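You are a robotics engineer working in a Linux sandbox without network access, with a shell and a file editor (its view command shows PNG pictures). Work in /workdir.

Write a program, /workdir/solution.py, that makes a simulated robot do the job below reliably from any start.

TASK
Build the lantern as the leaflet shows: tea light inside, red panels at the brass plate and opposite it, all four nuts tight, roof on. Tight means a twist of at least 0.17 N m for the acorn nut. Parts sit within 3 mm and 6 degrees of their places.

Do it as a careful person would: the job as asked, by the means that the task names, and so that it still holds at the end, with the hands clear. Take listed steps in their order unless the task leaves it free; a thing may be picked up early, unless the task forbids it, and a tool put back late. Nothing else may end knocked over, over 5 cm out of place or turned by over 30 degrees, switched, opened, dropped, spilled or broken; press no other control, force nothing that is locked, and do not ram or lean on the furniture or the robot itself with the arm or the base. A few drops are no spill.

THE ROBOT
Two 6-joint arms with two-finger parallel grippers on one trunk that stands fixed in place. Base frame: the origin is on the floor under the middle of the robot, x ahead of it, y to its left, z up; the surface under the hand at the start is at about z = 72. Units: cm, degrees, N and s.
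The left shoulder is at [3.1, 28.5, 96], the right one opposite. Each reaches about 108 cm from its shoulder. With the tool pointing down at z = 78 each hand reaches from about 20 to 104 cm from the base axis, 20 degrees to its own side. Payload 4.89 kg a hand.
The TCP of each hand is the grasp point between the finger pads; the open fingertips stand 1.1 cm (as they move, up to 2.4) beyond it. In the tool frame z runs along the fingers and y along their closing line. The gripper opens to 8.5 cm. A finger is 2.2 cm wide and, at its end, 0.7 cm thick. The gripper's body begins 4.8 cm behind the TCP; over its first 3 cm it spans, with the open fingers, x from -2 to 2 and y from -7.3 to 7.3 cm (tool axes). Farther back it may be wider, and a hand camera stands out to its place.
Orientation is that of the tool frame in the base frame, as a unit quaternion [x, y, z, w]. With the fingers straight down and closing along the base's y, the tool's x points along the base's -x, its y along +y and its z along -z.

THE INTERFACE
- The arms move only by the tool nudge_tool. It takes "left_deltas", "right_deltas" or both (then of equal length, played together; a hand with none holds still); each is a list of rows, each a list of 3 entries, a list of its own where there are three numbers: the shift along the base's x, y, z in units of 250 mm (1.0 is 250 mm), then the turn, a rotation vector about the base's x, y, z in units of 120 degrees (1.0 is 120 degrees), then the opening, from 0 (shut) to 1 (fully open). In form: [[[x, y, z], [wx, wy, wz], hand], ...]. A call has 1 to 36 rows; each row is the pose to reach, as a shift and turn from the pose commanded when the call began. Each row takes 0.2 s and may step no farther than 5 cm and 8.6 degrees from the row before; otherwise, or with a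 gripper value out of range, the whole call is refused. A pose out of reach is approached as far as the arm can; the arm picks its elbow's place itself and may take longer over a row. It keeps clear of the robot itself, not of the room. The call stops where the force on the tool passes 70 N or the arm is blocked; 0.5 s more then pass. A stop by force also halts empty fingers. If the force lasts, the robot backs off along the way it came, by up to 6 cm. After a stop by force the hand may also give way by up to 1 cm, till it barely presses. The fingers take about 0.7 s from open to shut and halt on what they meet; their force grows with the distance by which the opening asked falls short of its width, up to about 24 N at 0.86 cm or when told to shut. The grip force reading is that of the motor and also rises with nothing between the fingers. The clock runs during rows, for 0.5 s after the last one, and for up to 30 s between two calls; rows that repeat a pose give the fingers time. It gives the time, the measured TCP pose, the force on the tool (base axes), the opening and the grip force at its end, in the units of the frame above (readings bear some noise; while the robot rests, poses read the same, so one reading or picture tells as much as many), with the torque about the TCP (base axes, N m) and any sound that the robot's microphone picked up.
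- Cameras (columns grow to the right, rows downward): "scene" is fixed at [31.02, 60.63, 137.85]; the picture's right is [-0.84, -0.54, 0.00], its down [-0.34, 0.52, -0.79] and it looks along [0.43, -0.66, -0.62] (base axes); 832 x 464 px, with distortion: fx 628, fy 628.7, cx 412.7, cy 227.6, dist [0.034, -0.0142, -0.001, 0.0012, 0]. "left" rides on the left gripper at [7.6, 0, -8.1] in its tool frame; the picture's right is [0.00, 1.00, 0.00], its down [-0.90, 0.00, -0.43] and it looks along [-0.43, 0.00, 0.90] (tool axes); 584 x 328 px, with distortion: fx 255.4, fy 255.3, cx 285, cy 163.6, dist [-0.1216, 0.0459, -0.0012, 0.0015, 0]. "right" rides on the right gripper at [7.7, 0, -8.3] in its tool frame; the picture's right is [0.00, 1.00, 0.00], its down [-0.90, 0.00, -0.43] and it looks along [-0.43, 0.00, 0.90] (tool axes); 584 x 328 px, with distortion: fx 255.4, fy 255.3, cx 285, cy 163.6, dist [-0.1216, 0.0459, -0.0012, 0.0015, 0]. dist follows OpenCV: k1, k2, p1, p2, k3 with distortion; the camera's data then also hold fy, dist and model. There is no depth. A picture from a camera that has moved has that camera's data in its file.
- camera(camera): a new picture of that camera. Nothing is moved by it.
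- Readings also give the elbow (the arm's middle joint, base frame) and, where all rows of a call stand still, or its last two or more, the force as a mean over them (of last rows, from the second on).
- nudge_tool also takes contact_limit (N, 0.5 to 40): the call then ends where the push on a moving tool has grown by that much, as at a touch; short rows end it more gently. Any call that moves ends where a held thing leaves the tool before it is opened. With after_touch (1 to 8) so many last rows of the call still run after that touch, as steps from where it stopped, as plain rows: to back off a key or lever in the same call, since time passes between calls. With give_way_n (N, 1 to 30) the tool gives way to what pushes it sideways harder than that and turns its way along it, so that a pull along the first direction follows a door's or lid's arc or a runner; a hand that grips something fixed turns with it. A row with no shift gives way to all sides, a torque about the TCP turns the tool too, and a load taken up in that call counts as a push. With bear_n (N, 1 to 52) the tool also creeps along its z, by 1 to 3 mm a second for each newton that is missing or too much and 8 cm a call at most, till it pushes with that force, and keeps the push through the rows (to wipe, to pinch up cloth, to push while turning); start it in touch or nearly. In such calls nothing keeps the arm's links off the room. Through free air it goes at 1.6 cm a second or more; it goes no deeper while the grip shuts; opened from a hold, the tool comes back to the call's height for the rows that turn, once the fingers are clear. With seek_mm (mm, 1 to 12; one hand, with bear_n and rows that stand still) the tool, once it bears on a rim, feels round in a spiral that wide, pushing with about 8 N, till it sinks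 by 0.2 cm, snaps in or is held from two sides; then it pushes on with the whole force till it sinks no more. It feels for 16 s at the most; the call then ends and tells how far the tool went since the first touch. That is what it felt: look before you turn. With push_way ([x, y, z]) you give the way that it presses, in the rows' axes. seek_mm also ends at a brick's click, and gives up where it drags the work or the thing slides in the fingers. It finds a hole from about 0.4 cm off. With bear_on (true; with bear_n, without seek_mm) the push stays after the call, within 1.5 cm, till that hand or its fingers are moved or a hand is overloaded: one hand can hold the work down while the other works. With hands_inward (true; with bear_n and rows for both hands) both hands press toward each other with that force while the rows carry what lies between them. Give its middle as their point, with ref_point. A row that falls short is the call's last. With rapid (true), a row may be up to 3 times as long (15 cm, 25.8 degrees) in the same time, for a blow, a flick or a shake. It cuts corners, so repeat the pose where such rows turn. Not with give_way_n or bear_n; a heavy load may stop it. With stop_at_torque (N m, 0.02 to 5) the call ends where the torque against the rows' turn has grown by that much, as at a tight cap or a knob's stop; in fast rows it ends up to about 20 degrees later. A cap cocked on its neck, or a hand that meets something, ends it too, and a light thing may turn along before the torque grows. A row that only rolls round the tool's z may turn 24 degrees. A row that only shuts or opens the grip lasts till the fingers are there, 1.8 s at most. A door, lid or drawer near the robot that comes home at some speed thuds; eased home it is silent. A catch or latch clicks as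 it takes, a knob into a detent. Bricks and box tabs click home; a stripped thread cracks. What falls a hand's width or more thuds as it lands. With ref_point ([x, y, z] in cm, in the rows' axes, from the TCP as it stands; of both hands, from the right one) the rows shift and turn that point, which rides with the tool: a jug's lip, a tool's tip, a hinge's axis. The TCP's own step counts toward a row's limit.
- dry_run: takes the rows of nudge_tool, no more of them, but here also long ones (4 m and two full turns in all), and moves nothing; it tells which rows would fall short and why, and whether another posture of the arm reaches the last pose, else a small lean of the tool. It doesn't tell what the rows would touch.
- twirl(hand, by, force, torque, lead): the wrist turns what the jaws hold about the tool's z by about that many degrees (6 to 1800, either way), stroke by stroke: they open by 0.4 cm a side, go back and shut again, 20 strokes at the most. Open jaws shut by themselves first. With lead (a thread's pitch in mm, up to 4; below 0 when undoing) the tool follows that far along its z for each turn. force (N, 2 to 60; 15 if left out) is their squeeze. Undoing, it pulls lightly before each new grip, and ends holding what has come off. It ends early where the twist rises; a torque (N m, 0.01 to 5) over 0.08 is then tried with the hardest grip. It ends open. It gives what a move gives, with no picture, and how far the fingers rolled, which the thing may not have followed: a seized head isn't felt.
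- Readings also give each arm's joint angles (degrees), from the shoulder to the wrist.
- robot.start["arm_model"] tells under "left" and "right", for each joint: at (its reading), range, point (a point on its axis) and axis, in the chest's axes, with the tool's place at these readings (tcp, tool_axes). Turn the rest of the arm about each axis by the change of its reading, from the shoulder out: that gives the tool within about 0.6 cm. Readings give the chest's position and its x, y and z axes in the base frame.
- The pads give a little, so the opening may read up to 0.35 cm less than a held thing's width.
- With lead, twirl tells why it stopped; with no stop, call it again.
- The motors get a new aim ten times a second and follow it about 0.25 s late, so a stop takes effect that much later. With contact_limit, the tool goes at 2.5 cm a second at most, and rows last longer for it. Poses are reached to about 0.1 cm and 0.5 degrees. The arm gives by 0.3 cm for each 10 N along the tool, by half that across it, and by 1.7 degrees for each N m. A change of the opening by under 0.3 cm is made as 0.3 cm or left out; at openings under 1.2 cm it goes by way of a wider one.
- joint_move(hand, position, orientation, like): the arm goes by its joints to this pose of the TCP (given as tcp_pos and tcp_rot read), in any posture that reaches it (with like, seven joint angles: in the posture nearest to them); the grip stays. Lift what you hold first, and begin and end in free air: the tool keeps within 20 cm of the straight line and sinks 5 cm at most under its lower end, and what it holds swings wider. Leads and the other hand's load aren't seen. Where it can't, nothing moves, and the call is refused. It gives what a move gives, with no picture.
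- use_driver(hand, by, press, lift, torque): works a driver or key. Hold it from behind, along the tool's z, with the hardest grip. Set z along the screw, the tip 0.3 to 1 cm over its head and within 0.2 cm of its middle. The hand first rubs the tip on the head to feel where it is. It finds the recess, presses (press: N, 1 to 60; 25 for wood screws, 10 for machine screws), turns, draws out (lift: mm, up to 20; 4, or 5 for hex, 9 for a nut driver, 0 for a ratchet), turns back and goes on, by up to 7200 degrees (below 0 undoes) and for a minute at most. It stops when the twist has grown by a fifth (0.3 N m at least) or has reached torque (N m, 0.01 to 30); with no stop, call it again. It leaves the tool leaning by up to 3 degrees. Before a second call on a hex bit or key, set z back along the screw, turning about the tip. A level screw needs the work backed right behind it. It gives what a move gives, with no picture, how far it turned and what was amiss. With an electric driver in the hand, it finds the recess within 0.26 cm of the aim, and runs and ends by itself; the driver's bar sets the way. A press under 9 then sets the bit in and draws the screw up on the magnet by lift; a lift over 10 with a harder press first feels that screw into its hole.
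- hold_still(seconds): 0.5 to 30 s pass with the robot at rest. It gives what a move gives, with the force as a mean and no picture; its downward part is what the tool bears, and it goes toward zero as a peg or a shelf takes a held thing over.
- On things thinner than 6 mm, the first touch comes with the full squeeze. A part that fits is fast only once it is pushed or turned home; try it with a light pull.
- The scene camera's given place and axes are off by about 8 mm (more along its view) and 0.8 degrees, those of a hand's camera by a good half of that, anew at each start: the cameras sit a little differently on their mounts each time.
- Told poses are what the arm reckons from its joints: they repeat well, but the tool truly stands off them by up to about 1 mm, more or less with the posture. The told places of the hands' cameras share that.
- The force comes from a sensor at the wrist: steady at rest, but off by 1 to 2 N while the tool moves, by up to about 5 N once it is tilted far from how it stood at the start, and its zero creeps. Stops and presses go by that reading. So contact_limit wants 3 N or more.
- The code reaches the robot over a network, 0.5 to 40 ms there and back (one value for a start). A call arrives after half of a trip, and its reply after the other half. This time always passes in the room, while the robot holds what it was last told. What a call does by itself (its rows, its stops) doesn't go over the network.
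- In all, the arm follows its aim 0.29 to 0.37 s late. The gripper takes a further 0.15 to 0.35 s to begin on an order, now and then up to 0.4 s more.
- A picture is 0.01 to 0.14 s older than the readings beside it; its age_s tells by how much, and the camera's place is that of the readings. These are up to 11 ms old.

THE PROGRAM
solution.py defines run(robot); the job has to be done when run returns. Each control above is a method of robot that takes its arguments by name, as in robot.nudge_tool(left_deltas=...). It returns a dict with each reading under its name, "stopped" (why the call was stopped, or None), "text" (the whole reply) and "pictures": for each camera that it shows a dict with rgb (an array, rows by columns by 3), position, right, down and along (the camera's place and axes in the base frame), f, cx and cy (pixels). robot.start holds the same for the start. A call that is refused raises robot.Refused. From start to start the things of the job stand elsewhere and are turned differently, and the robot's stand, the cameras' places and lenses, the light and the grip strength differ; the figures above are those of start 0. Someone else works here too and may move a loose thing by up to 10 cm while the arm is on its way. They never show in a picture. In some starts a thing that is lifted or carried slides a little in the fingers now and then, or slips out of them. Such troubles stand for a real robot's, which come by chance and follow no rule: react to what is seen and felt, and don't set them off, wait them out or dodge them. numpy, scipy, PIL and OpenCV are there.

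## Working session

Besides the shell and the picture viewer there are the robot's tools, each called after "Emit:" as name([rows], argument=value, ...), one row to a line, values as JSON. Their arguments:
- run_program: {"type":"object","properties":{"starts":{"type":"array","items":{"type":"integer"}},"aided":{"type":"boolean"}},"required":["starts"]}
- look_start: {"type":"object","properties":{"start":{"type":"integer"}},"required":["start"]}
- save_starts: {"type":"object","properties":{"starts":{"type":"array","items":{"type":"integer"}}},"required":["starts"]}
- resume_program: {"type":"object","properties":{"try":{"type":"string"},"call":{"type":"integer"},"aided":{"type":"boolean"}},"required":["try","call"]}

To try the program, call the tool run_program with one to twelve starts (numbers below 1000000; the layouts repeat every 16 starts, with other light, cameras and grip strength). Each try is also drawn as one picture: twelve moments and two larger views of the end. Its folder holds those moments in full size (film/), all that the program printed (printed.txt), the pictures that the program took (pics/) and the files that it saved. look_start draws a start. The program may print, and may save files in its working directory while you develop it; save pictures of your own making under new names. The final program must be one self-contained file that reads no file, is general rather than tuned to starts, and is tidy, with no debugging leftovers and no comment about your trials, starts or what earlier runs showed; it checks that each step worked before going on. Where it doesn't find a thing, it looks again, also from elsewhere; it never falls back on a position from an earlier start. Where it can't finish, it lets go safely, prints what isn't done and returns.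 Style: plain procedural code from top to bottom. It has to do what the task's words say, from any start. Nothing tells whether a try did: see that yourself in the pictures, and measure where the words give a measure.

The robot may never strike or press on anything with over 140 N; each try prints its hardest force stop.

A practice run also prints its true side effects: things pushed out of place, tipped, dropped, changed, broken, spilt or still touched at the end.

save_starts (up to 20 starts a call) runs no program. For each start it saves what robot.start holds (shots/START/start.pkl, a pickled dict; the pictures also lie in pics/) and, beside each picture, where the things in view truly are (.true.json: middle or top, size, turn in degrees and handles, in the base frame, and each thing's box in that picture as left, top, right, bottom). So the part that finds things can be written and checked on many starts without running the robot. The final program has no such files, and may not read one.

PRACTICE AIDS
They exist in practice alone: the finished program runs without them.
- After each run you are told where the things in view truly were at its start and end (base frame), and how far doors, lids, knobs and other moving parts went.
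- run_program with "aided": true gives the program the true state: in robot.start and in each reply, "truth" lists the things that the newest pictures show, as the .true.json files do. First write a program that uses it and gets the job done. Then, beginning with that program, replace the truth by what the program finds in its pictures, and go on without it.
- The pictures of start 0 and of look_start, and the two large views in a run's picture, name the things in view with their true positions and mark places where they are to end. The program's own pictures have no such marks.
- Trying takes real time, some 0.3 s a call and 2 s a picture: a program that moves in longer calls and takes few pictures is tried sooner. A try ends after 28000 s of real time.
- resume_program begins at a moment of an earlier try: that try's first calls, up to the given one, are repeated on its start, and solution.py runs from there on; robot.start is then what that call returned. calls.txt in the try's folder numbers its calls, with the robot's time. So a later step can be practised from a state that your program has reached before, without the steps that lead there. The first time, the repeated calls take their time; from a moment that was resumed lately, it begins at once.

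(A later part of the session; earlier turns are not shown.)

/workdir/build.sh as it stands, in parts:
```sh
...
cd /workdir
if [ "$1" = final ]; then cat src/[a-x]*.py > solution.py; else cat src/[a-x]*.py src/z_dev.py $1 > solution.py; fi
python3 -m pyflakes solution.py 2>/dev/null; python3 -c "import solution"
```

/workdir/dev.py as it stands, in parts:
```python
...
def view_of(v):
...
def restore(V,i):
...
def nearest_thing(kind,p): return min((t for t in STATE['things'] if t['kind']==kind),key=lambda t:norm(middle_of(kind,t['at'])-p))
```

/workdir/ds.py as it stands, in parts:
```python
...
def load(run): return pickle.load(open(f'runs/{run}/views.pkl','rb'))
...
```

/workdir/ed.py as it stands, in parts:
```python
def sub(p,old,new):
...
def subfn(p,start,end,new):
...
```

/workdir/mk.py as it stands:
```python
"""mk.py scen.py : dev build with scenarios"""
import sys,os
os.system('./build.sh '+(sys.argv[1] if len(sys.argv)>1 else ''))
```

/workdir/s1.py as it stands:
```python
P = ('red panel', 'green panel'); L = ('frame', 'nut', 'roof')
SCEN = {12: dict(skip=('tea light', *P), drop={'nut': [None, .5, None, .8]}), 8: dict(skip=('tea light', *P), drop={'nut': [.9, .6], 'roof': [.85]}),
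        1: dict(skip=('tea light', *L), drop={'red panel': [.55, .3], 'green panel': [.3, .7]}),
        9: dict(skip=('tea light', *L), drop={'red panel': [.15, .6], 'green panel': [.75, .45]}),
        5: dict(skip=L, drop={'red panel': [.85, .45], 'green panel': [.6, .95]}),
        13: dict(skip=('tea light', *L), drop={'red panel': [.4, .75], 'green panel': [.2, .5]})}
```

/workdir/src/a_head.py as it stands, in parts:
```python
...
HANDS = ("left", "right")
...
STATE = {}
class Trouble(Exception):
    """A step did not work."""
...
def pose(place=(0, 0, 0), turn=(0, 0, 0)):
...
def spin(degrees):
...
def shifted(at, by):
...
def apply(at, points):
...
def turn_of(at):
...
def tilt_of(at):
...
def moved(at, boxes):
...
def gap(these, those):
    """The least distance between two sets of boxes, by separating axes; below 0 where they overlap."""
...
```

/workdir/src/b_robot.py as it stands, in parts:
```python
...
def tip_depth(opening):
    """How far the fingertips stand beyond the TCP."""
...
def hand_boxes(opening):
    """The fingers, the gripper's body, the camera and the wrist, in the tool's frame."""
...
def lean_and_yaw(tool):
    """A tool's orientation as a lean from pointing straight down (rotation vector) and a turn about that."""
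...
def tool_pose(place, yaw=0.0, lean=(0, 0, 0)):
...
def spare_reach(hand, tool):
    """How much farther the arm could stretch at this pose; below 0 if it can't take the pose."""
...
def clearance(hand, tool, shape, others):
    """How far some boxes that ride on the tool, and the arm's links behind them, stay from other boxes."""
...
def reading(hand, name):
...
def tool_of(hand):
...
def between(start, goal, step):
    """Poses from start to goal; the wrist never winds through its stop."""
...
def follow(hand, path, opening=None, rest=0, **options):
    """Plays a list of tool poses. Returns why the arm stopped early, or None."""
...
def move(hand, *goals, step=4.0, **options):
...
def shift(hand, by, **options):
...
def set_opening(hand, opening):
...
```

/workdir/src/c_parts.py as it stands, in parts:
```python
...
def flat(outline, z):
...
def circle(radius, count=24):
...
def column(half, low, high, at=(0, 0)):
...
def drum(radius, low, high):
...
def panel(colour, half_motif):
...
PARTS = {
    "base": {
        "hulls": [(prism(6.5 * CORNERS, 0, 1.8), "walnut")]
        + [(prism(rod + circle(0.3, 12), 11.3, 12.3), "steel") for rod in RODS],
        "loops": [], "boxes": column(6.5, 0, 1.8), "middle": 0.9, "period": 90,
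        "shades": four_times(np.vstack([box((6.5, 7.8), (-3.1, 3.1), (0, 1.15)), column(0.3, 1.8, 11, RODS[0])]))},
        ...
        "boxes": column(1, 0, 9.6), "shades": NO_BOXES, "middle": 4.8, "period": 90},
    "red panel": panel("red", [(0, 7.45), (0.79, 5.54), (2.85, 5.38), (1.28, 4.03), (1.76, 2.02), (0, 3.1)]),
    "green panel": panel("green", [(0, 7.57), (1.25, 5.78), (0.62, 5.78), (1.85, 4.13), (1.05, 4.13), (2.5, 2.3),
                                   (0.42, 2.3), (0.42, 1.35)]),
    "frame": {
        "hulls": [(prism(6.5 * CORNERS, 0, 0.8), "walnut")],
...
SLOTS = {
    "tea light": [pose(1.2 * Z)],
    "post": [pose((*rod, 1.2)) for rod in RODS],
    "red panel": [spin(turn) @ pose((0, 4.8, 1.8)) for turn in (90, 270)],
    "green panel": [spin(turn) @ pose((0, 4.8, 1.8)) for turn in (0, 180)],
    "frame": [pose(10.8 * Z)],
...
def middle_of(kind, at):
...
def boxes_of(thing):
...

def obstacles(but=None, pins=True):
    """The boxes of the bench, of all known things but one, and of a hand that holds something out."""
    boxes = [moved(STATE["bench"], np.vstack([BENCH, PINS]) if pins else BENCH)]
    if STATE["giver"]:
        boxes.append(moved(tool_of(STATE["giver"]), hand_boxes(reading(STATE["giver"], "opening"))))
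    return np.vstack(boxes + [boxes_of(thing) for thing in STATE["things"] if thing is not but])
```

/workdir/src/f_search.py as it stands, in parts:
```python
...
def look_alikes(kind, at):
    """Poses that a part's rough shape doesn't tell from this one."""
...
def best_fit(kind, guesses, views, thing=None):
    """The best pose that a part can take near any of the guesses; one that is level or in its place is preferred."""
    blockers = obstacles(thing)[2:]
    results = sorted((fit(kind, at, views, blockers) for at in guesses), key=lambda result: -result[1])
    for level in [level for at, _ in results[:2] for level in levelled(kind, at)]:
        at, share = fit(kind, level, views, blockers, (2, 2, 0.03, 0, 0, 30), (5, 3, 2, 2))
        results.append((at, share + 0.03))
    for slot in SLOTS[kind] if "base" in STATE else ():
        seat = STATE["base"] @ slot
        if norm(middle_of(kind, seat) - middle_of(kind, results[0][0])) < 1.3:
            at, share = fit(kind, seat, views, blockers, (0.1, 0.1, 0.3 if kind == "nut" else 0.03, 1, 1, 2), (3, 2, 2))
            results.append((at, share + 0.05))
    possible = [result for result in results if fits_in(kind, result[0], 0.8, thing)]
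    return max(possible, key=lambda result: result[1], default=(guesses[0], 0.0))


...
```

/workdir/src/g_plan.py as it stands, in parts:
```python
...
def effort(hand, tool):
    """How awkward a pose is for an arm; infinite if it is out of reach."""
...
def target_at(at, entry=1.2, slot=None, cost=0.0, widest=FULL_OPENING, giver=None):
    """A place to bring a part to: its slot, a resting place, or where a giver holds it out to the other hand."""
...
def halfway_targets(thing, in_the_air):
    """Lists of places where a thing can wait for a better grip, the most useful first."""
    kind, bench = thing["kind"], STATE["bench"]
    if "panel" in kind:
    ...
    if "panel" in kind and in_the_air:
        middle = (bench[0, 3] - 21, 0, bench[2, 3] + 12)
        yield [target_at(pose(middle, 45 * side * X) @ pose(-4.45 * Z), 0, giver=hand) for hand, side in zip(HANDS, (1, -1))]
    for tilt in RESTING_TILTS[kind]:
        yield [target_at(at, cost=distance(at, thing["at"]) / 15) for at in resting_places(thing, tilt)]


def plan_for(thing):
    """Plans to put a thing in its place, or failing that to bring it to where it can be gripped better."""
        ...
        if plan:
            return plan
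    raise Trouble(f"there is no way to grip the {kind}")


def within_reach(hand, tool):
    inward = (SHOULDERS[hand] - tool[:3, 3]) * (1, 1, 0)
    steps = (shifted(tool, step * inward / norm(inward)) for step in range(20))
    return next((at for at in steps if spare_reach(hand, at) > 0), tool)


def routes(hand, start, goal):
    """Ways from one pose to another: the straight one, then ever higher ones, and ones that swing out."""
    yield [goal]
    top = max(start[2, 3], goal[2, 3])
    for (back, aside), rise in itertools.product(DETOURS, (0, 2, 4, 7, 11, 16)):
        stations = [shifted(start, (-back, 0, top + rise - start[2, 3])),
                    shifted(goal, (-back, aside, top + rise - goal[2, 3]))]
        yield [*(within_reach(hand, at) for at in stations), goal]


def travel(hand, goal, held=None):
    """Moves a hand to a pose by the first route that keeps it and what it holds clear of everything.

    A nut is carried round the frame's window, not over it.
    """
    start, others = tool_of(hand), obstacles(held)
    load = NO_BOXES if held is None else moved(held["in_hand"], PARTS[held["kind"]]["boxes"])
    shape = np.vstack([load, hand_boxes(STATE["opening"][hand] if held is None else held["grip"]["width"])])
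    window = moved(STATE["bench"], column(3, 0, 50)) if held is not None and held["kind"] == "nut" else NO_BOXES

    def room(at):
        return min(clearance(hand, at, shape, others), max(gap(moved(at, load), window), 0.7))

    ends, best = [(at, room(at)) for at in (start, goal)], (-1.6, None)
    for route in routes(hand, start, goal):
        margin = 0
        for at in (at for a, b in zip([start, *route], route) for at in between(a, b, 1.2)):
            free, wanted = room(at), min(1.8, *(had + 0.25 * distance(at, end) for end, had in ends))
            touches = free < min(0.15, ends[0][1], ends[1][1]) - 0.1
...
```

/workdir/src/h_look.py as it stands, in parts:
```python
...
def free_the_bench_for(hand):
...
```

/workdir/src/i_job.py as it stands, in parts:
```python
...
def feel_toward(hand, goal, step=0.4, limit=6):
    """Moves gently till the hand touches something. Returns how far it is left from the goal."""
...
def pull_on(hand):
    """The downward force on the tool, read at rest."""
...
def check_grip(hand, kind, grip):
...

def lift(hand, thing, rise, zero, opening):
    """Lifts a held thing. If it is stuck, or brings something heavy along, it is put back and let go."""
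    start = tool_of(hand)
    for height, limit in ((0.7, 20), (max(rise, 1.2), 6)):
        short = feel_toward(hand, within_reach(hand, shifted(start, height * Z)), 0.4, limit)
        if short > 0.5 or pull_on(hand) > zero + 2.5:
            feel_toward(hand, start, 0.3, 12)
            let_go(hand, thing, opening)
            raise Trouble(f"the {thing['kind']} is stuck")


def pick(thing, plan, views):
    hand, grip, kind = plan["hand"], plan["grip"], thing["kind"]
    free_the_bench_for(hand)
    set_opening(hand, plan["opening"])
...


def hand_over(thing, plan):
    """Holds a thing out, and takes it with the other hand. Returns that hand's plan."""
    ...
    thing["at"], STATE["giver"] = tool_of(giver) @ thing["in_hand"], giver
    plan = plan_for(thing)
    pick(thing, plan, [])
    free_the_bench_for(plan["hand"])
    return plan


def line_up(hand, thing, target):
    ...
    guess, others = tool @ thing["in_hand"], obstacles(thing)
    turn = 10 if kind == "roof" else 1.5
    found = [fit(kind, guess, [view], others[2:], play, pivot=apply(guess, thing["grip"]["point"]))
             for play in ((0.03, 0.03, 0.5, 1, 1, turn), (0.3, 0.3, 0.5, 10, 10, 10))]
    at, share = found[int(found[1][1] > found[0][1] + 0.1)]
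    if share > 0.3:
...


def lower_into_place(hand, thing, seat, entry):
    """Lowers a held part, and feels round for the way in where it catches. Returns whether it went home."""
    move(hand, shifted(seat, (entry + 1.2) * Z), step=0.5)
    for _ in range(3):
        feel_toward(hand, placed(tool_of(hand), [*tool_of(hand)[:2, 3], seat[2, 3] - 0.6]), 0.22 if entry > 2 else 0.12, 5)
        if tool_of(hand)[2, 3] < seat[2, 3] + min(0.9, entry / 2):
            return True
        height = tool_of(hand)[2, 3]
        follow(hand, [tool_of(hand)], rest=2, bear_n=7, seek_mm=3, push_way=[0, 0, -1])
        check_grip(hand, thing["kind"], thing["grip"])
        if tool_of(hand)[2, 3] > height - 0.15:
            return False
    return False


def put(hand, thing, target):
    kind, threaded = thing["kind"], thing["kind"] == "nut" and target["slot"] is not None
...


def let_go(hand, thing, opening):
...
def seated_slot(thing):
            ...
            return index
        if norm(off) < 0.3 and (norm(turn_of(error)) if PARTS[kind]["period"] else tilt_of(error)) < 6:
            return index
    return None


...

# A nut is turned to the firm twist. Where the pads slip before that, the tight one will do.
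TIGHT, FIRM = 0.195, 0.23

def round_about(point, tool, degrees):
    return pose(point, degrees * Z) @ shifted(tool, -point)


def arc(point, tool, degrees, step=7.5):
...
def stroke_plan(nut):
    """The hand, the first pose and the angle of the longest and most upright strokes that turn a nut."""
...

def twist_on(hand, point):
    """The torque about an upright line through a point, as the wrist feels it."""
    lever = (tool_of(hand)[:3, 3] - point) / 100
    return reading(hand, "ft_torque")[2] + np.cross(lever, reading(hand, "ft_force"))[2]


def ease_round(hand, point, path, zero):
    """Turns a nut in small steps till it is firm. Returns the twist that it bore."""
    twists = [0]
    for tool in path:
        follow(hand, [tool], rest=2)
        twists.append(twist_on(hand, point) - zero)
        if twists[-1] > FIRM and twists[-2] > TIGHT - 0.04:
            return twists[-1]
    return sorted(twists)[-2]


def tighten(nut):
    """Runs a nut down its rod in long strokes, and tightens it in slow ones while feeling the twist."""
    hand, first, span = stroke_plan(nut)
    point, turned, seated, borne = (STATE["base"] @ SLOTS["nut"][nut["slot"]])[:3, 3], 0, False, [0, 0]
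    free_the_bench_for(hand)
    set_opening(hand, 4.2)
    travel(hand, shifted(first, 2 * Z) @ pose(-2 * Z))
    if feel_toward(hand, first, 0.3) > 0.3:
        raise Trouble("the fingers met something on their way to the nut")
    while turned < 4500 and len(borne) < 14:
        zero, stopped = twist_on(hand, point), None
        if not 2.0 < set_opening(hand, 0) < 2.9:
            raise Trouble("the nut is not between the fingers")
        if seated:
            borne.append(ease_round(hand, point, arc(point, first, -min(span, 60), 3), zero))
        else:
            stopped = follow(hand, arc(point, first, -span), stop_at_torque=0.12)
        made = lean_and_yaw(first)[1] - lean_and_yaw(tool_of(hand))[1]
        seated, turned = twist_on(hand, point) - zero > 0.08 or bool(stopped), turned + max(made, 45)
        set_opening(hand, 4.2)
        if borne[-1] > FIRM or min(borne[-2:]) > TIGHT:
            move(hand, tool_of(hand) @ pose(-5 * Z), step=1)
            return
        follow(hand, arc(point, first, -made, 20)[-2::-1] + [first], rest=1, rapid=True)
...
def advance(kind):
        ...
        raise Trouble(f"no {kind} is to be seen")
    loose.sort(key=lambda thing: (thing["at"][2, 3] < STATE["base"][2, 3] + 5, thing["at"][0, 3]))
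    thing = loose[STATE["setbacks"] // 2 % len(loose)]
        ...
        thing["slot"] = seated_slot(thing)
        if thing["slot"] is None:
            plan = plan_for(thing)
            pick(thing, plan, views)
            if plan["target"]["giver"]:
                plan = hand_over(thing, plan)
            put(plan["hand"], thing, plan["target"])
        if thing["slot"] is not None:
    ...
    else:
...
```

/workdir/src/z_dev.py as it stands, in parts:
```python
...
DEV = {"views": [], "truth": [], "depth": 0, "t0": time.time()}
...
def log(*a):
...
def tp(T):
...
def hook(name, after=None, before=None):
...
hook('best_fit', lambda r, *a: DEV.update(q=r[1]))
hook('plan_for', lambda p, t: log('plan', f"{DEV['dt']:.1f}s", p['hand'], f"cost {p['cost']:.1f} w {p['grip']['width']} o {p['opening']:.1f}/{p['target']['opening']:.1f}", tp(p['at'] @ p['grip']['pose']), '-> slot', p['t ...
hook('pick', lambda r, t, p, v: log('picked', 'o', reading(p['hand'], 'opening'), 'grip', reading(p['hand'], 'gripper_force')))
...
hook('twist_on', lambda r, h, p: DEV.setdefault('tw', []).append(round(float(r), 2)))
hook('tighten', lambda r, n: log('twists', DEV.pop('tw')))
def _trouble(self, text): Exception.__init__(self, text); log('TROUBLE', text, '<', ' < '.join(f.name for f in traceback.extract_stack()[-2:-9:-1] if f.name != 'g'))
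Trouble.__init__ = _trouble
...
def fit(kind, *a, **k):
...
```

```bash
cd /workdir; python3 - <<'E'
from ed import *
subfn('c_parts.py','    "red panel": panel(','    "frame": {','''    "red panel": panel("red", [(0, 7.48), (0.79, 5.57), (2.85, 5.41), (1.28, 4.06), (1.76, 2.05), (0, 3.13)]),
    "green panel": panel("green", [(0, 7.6), (1.25, 5.82), (0.62, 5.82), (1.85, 4.17), (1.05, 4.17), (2.5, 2.35),
                                   (0.42, 2.35), (0.42, 1.4)]),
''')
sub('f_search.py','results.append((at, share + 0.03))','results.append((at, share + 0.045))')
sub('f_search.py','results.append((at, share + 0.05))','results.append((at, share + 0.06))')
sub('c_parts.py','def obstacles(','''def at_the_lantern(thing):
    """Whether a thing is on, in or over the base."""
    return gap(boxes_of(thing), moved(STATE["bench"], column(6.5, 0, 30))) < 0.2


def obstacles(''')
subfn('i_job.py','def lift(','def pick(','''def lift(hand, thing, rise, zero, opening):
    """Lifts a held thing. If it is stuck, or brings the lantern along, it is put back and let go."""
    start = tool_of(hand)
    thing["at"] = start @ thing["in_hand"]
    most = 2.5 if at_the_lantern(thing) else 6
    for height, limit in ((0.7, 20), (max(rise, 1.2), most + 3.5)):
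        short = feel_toward(hand, within_reach(hand, shifted(start, height * Z)), 0.4, limit)
        if short > 0.5 or pull_on(hand) > zero + most:
            feel_toward(hand, start, 0.3, 12)
            let_go(hand, thing, opening)
            raise Trouble(f"the {thing['kind']} is stuck")


''')
subfn('i_job.py','    turn = 10 if kind == "roof"','    at, share = found[','''    turn = 10 if kind == "roof" else 0.5
    found = [fit(kind, guess, [view], others[2:], play, pivot=guess @ pose(thing["grip"]["point"]))
             for play in ((0.05, 0.2, 0.5, 0.3, 1, turn), (0.4, 0.2, 1, 0.5, 12, turn))]
''')
subfn('i_job.py','def lower_into_place','def put(','''def lower_into_place(hand, thing, seat, entry):
    """Lowers a held part gently, and tries a little to each side where it catches. Returns whether it went home."""
    for poke in flat(np.vstack([(0, 0), circle(0.16, 8), circle(0.32, 8)]), 0):
        feel_toward(hand, shifted(seat, poke + (entry + 0.8) * Z), 0.4)
        if feel_toward(hand, shifted(seat, poke + (entry - 0.8) * Z), 0.06, 3) < 0.2:
            feel_toward(hand, shifted(seat, poke - 0.6 * Z), 0.22 if entry > 2 else 0.1, 5)
        check_grip(hand, thing["kind"], thing["grip"])
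        height = tool_of(hand)[2, 3] - seat[2, 3]
        if height < min(0.9, entry / 2):
            return True
        if height < entry - 1.5:
            return False
    return False


''')
sub('i_job.py','''        if norm(off) < 0.3 and (norm(turn_of(error)) if PARTS[kind]["period"] else tilt_of(error)) < 6:
''','''        turn = norm(turn_of(error)) if PARTS[kind]["period"] else tilt_of(error)
        if norm(off[:2]) < 0.45 and abs(off[2]) < 0.3 and turn < 6:
''')
subfn('i_job.py','# A nut is turned to','def round_about','''# A nut is turned to the firm twist. Where the pads keep slipping before that, less will do, down to the least.
LEAST_TWIST, FIRM_TWIST = 0.175, 0.25


''')
subfn('i_job.py','def twist_on','# -----','''def twist_on(hand, point):
    """The torque about an upright line through a point, as the wrist feels it at rest."""
    pull_on(hand)
    lever = (tool_of(hand)[:3, 3] - point) / 100
    return reading(hand, "ft_torque")[2] + np.cross(lever, reading(hand, "ft_force"))[2]


def grip_nut(hand):
    if not 2.0 < set_opening(hand, 0) < 2.9:
        raise Trouble("the nut is not between the fingers")


def slow_stroke(hand, point, path, wanted):
    """Turns a nut in small steps till it bears the wanted twist, and lets go.

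    Returns the greatest twist felt, and the twist that fell away as the fingers opened.
    """
    zero, greatest = twist_on(hand, point), 0
    grip_nut(hand)
    for tool in path:
        follow(hand, [tool])
        greatest = max(greatest, twist_on(hand, point) - zero)
        if greatest > wanted:
            break
    held = np.mean([twist_on(hand, point) for _ in range(3)])
    set_opening(hand, NUT_OPENING)
    return greatest, held - np.mean([twist_on(hand, point) for _ in range(3)])


def tighten(nut):
    """Runs a nut down its rod in long strokes, and tightens it in slow ones."""
    hand, first, span = stroke_plan(nut)
    point, turned, seated, slips = (STATE["base"] @ SLOTS["nut"][nut["slot"]])[:3, 3], 0, False, 0
    free_the_bench_for(hand)
    set_opening(hand, NUT_OPENING)
    travel(hand, shifted(first, 2 * Z) @ pose(-2 * Z))
    if feel_toward(hand, first, 0.3) > 0.3:
        raise Trouble("the fingers met something on their way to the nut")
    while turned < 4500 and slips < 14:
        if seated or turned > 3000:
            wanted = max(FIRM_TWIST - 0.02 * slips, LEAST_TWIST + 0.01)
            greatest, borne = slow_stroke(hand, point, arc(point, first, -min(span, 75), 3), wanted)
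            if borne > max(wanted - 0.03, LEAST_TWIST):
                move(hand, tool_of(hand) @ pose(-5 * Z), step=1)
                return
            seated = greatest > 0.11
            slips += greatest > 0.15
        else:
            grip_nut(hand)
            seated = bool(follow(hand, arc(point, first, -span), stop_at_torque=0.12))
            set_opening(hand, NUT_OPENING)
        made = lean_and_yaw(first)[1] - lean_and_yaw(tool_of(hand))[1]
        follow(hand, arc(point, first, -made, 20)[-2::-1] + [first], rest=1, rapid=True)
        turned += max(made, 30)
    raise Trouble("the nut does not come tight")


''')
sub('i_job.py','LEAST_TWIST, FIRM_TWIST = 0.175, 0.25\n','LEAST_TWIST, FIRM_TWIST = 0.175, 0.25\nNUT_OPENING = 4.2\n')
sub('i_job.py','loose.sort(key=lambda thing: (thing["at"][2, 3] < STATE["base"][2, 3] + 5, thing["at"][0, 3]))','loose.sort(key=lambda thing: (not at_the_lantern(thing), thing["at"][0, 3]))')
sub('g_plan.py','''        yield [target_at(pose(middle, 45 * side * X) @ pose(-4.45 * Z), 0, giver=hand) for hand, side in zip(HANDS, (1, -1))]
''','''        yield [target_at(pose(middle, tilt * side * X) @ spin(turn) @ pose(-4.45 * Z), 0, giver=hand)
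               for hand, side in zip(HANDS, (1, -1)) for tilt, turn in ((45, 0), (45, 90), (85, 90))]
''')
sub('g_plan.py','''            return plan
    raise Trouble(f"there is no way to grip the {kind}")
''','''            return plan
    return None


def elbow_room(thing, at, others):
    """How free a thing would lie at a pose: how far tall things are from it, and how well it is within reach."""
    middle = middle_of(thing["kind"], at)
    reach = max(spare_reach(hand, tool_pose(middle)) for hand in HANDS)
    space = moved(pose((*middle[:2], STATE["bench"][2, 3])), np.vstack([drum(radius, 3, 12) for radius in (4, 8)]))
    rooms = [gap(space[:4], others), gap(space[4:], others), gap(moved(at, PARTS[thing["kind"]]["boxes"]), others[2:])]
    return sum(np.minimum(rooms, (2, 1, 1))) + min(reach, 2) / 2


def drag_plan(thing):
    """A hand, the pose at which its shut fingers touch a thing, and the shift that best draws it into the open."""
    kind, others, fingers = thing["kind"], obstacles(thing), hand_boxes(0)
    spots = [(x, 0, z) for x in (0, -2.6, 2.6) for z in (4.45, 1.7, 7.2)] if "panel" in kind else {
        "post": [4.8 * Z, 2 * Z, 7.6 * Z], "frame": flat(circle(4.75, 4), 0.4)}.get(kind, [PARTS[kind]["middle"] * Z])
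    height = 0.3 if "panel" in kind else PARTS[kind]["middle"] if kind != "post" else 1
    start, draws = gap(boxes_of(thing), others[2:]), []
    for way, length in itertools.product(flat(circle(1, 12), 0), (3, 6, 10)):
        passing = [shifted(thing["at"], way * step + 0.3 * Z) for step in np.arange(1, length + 1)]
        rubs = sum(max(0, min(start, 0) - gap(moved(at, PARTS[kind]["boxes"]), others[2:])) for at in passing)
        worth = elbow_room(thing, passing[-1], others) - 2 * rubs - length / 10
        if apply(inv(STATE["bench"]), passing[-1][:3, 3])[0] > -30:
            draws.append((worth + STATE["random"].uniform(0, STATE["setbacks"]), way * length))
    touches = sorted(((effort(hand, tool) + index / 3, hand, tool) for index, spot in enumerate(apply(thing["at"], spots))
                      for hand, yaw, lean in itertools.product(HANDS, range(-90, 91, 45), flat([(0, 0), *circle(25, 4)], 0))
                      for tool in [tool_pose(spot + height * Z, yaw, lean) @ pose(-tip_depth(0) * Z)]),
                     key=lambda touch: touch[0])
    touches = [(hand, tool) for cost, hand, tool in touches if cost < np.inf
               and min(clearance(hand, shifted(tool, rise * Z), fingers, others) for rise in (0, 3)) > 0.05]
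    for (_, draw), (hand, tool) in itertools.product(sorted(draws, key=lambda draw: -draw[0])[:12], touches[:60]):
        path = between(tool, shifted(tool, draw + 0.3 * Z), 1.5)
        if all(spare_reach(hand, at) > 0 and clearance(hand, at, fingers, others) > 0.05 for at in path):
            return hand, tool, draw
    raise Trouble(f"there is no way to get at the {kind}")
''')
sub('i_job.py','''        if thing["slot"] is None:
            plan = plan_for(thing)
''','''        if thing["slot"] is None:
            plan = plan_for(thing)
            if plan is None:
                drag(thing)
                raise Trouble(f"the {kind} had to be drawn into the open")
''')
sub('i_job.py','''    plan = plan_for(thing)
    pick(thing, plan, [])
''','''    plan = plan_for(thing)
    if plan is None:
        raise Trouble(f"the other hand can't take the {thing['kind']}")
    pick(thing, plan, [])
''')
sub('i_job.py','def hand_over','''def drag(thing):
    """Sets the shut fingers lightly on a thing that can't be gripped where it lies, and draws it along."""
    hand, tool, draw = drag_plan(thing)
    free_the_bench_for(hand)
    set_opening(hand, 0)
    travel(hand, shifted(tool, 3 * Z))
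    feel_toward(hand, shifted(tool, -1.5 * Z), 0.1, 3)
    tool = tool_of(hand)
    follow(hand, [tool] * 3 + between(tool, shifted(tool, draw), 0.35), bear_n=4, push_way=[0, 0, -1])
    shift(hand, 3 * Z, step=1)
    thing["at"] = shifted(thing["at"], draw)


def hand_over''')
sub('z_dev.py',"hook('plan_for', lambda p, t: log(","hook('drag_plan', lambda r, t: log('drag', r[0], tp(r[1]), r[2], f\"{DEV['dt']:.1f}s\"))\nhook('slow_stroke', lambda r, h, p, a, w: log(f'slow {w:.2f}', np.array(r), ' '.join(f'{100*x:.0f}' for x in DEV.pop('tw'))))\nhook('plan_for', lambda p, t: log('NO PLAN') if p is None else log(")
sub('z_dev.py',"hook('tighten', lambda r, n: log('twists', DEV.pop('tw')))\n","")
E
cat > t17.py <<'E'
from dev import *
for run,i,kind,c in (('020_start1',67,'red panel',(69,24.2,74.2)),('020_start5',147,'green panel',(86.3,27.7,77)),('020_start13',139,'green panel',(86.7,31.8,73.6))):
    V=load(run); restore(V,i); W=[view_of(V[j]) for j in (i-1,i)]; th=nearest_thing(kind,np.array(c)); th['at'],q=best_fit(kind,look_alikes(kind,th['at']),W,th)
    def show(p): print('  ',p['hand'], f"cost {p['cost']:.1f} w {p['grip']['width']} pt {p['grip']['point']}", tp(p['at'] @ p['grip']['pose']), '-> slot', p['target']['slot'],p['target'].get('giver'), tp(p['target']['at'] @ p['grip']['pose']))
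    t0=time.time(); p=plan_for(th); print(run,q,time.time()-t0)
    t0=time.time(); r=drag_plan(th); print('   drag',r[0],tp(r[1]),r[2],time.time()-t0)
    if p:
        show(p)
        if p['target']['giver']:
            T=p['target']['at']@p['grip']['pose']; h=p['hand']
            STATE['reply']=dict(STATE['reply']); STATE['reply'].update({h+'_tcp_pos':T[:3,3],h+'_tcp_rot':Rotation.from_matrix(T[:3,:3]).as_quat(),h+'_opening':p['grip']['width']}); STATE['giver']=h; th['at']=p['target']['at']
            show(plan_for(th))
E
python3 mk.py s1.py; python3 t17.py
```

```text
020_start1 0.9454273755820646 2.324422597885132
   drag left [68.98 24.26 76.79] yaw 0 lean [ 0. -0.] [-10.   0.   0.] 0.38312482833862305
020_start5 0.8164007111764638 0.4028799533843994
   drag left [86.27 27.74 79.72] yaw 0 lean [ 0. -0.] [-1.5 -2.6  0. ] 0.25424838066101074
   left cost 10.3 w 0.3 pt [0.  0.  7.6] [88.54 29.92 78.23] yaw 44 lean [-0. -0.] -> slot None left [60.04 -3.04 86.35] yaw -90 lean [-5.  0.]Traceback (most recent call last):
  File "/workdir/t17.py", line 12, in <module>
    show(plan_for(th))
    ~~~~^^^^^^^^^^^^^^
  File "/workdir/t17.py", line 4, in show
    def show(p): print('  ',p['hand'], f"cost {p['cost']:.1f} w {p['grip']['width']} pt {p['grip']['point']}", tp(p['at'] @ p['grip']['pose']), '-> slot', p['target']['slot'],p['target'].get('giver'), tp(p['target']['at'] @ p['grip']['pose']))
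                            ~^^^^^^^^
TypeError: 'NoneType' object is not subscriptable
```

```bash
cd /workdir && ls && wc -l src/*.py
```

```text
an9.py
build.sh
cal.pkl
colours.pkl
d1.py
dev.py
ds.py
e1.py
e10.py
e11.py
e12.py
e2.py
e3.py
e4.py
e5.py
e6.py
e7.py
e8.py
e9.py
ed.py
extra.py
lg.sh
mk.py
mk.sh
mont.py
pics
runs
s1.py
s2.py
shots
solution.py
src
start0
t1.py
t10.py
t11.py
t11b.py
t12.py
t13.py
t14.py
t15.py
t16.py
t17.py
t2.py
t3.py
t4.py
t5.py
t6.py
t7.py
t8.py
t9.py
tab.py
v
vis0.py
xlib.py
  105 src/a_head.py
  120 src/b_robot.py
  134 src/c_parts.py
   64 src/d_camera.py
   85 src/e_fit.py
  136 src/f_search.py
  254 src/g_plan.py
  145 src/h_look.py
  394 src/i_job.py
   95 src/z_dev.py
 1532 total
```

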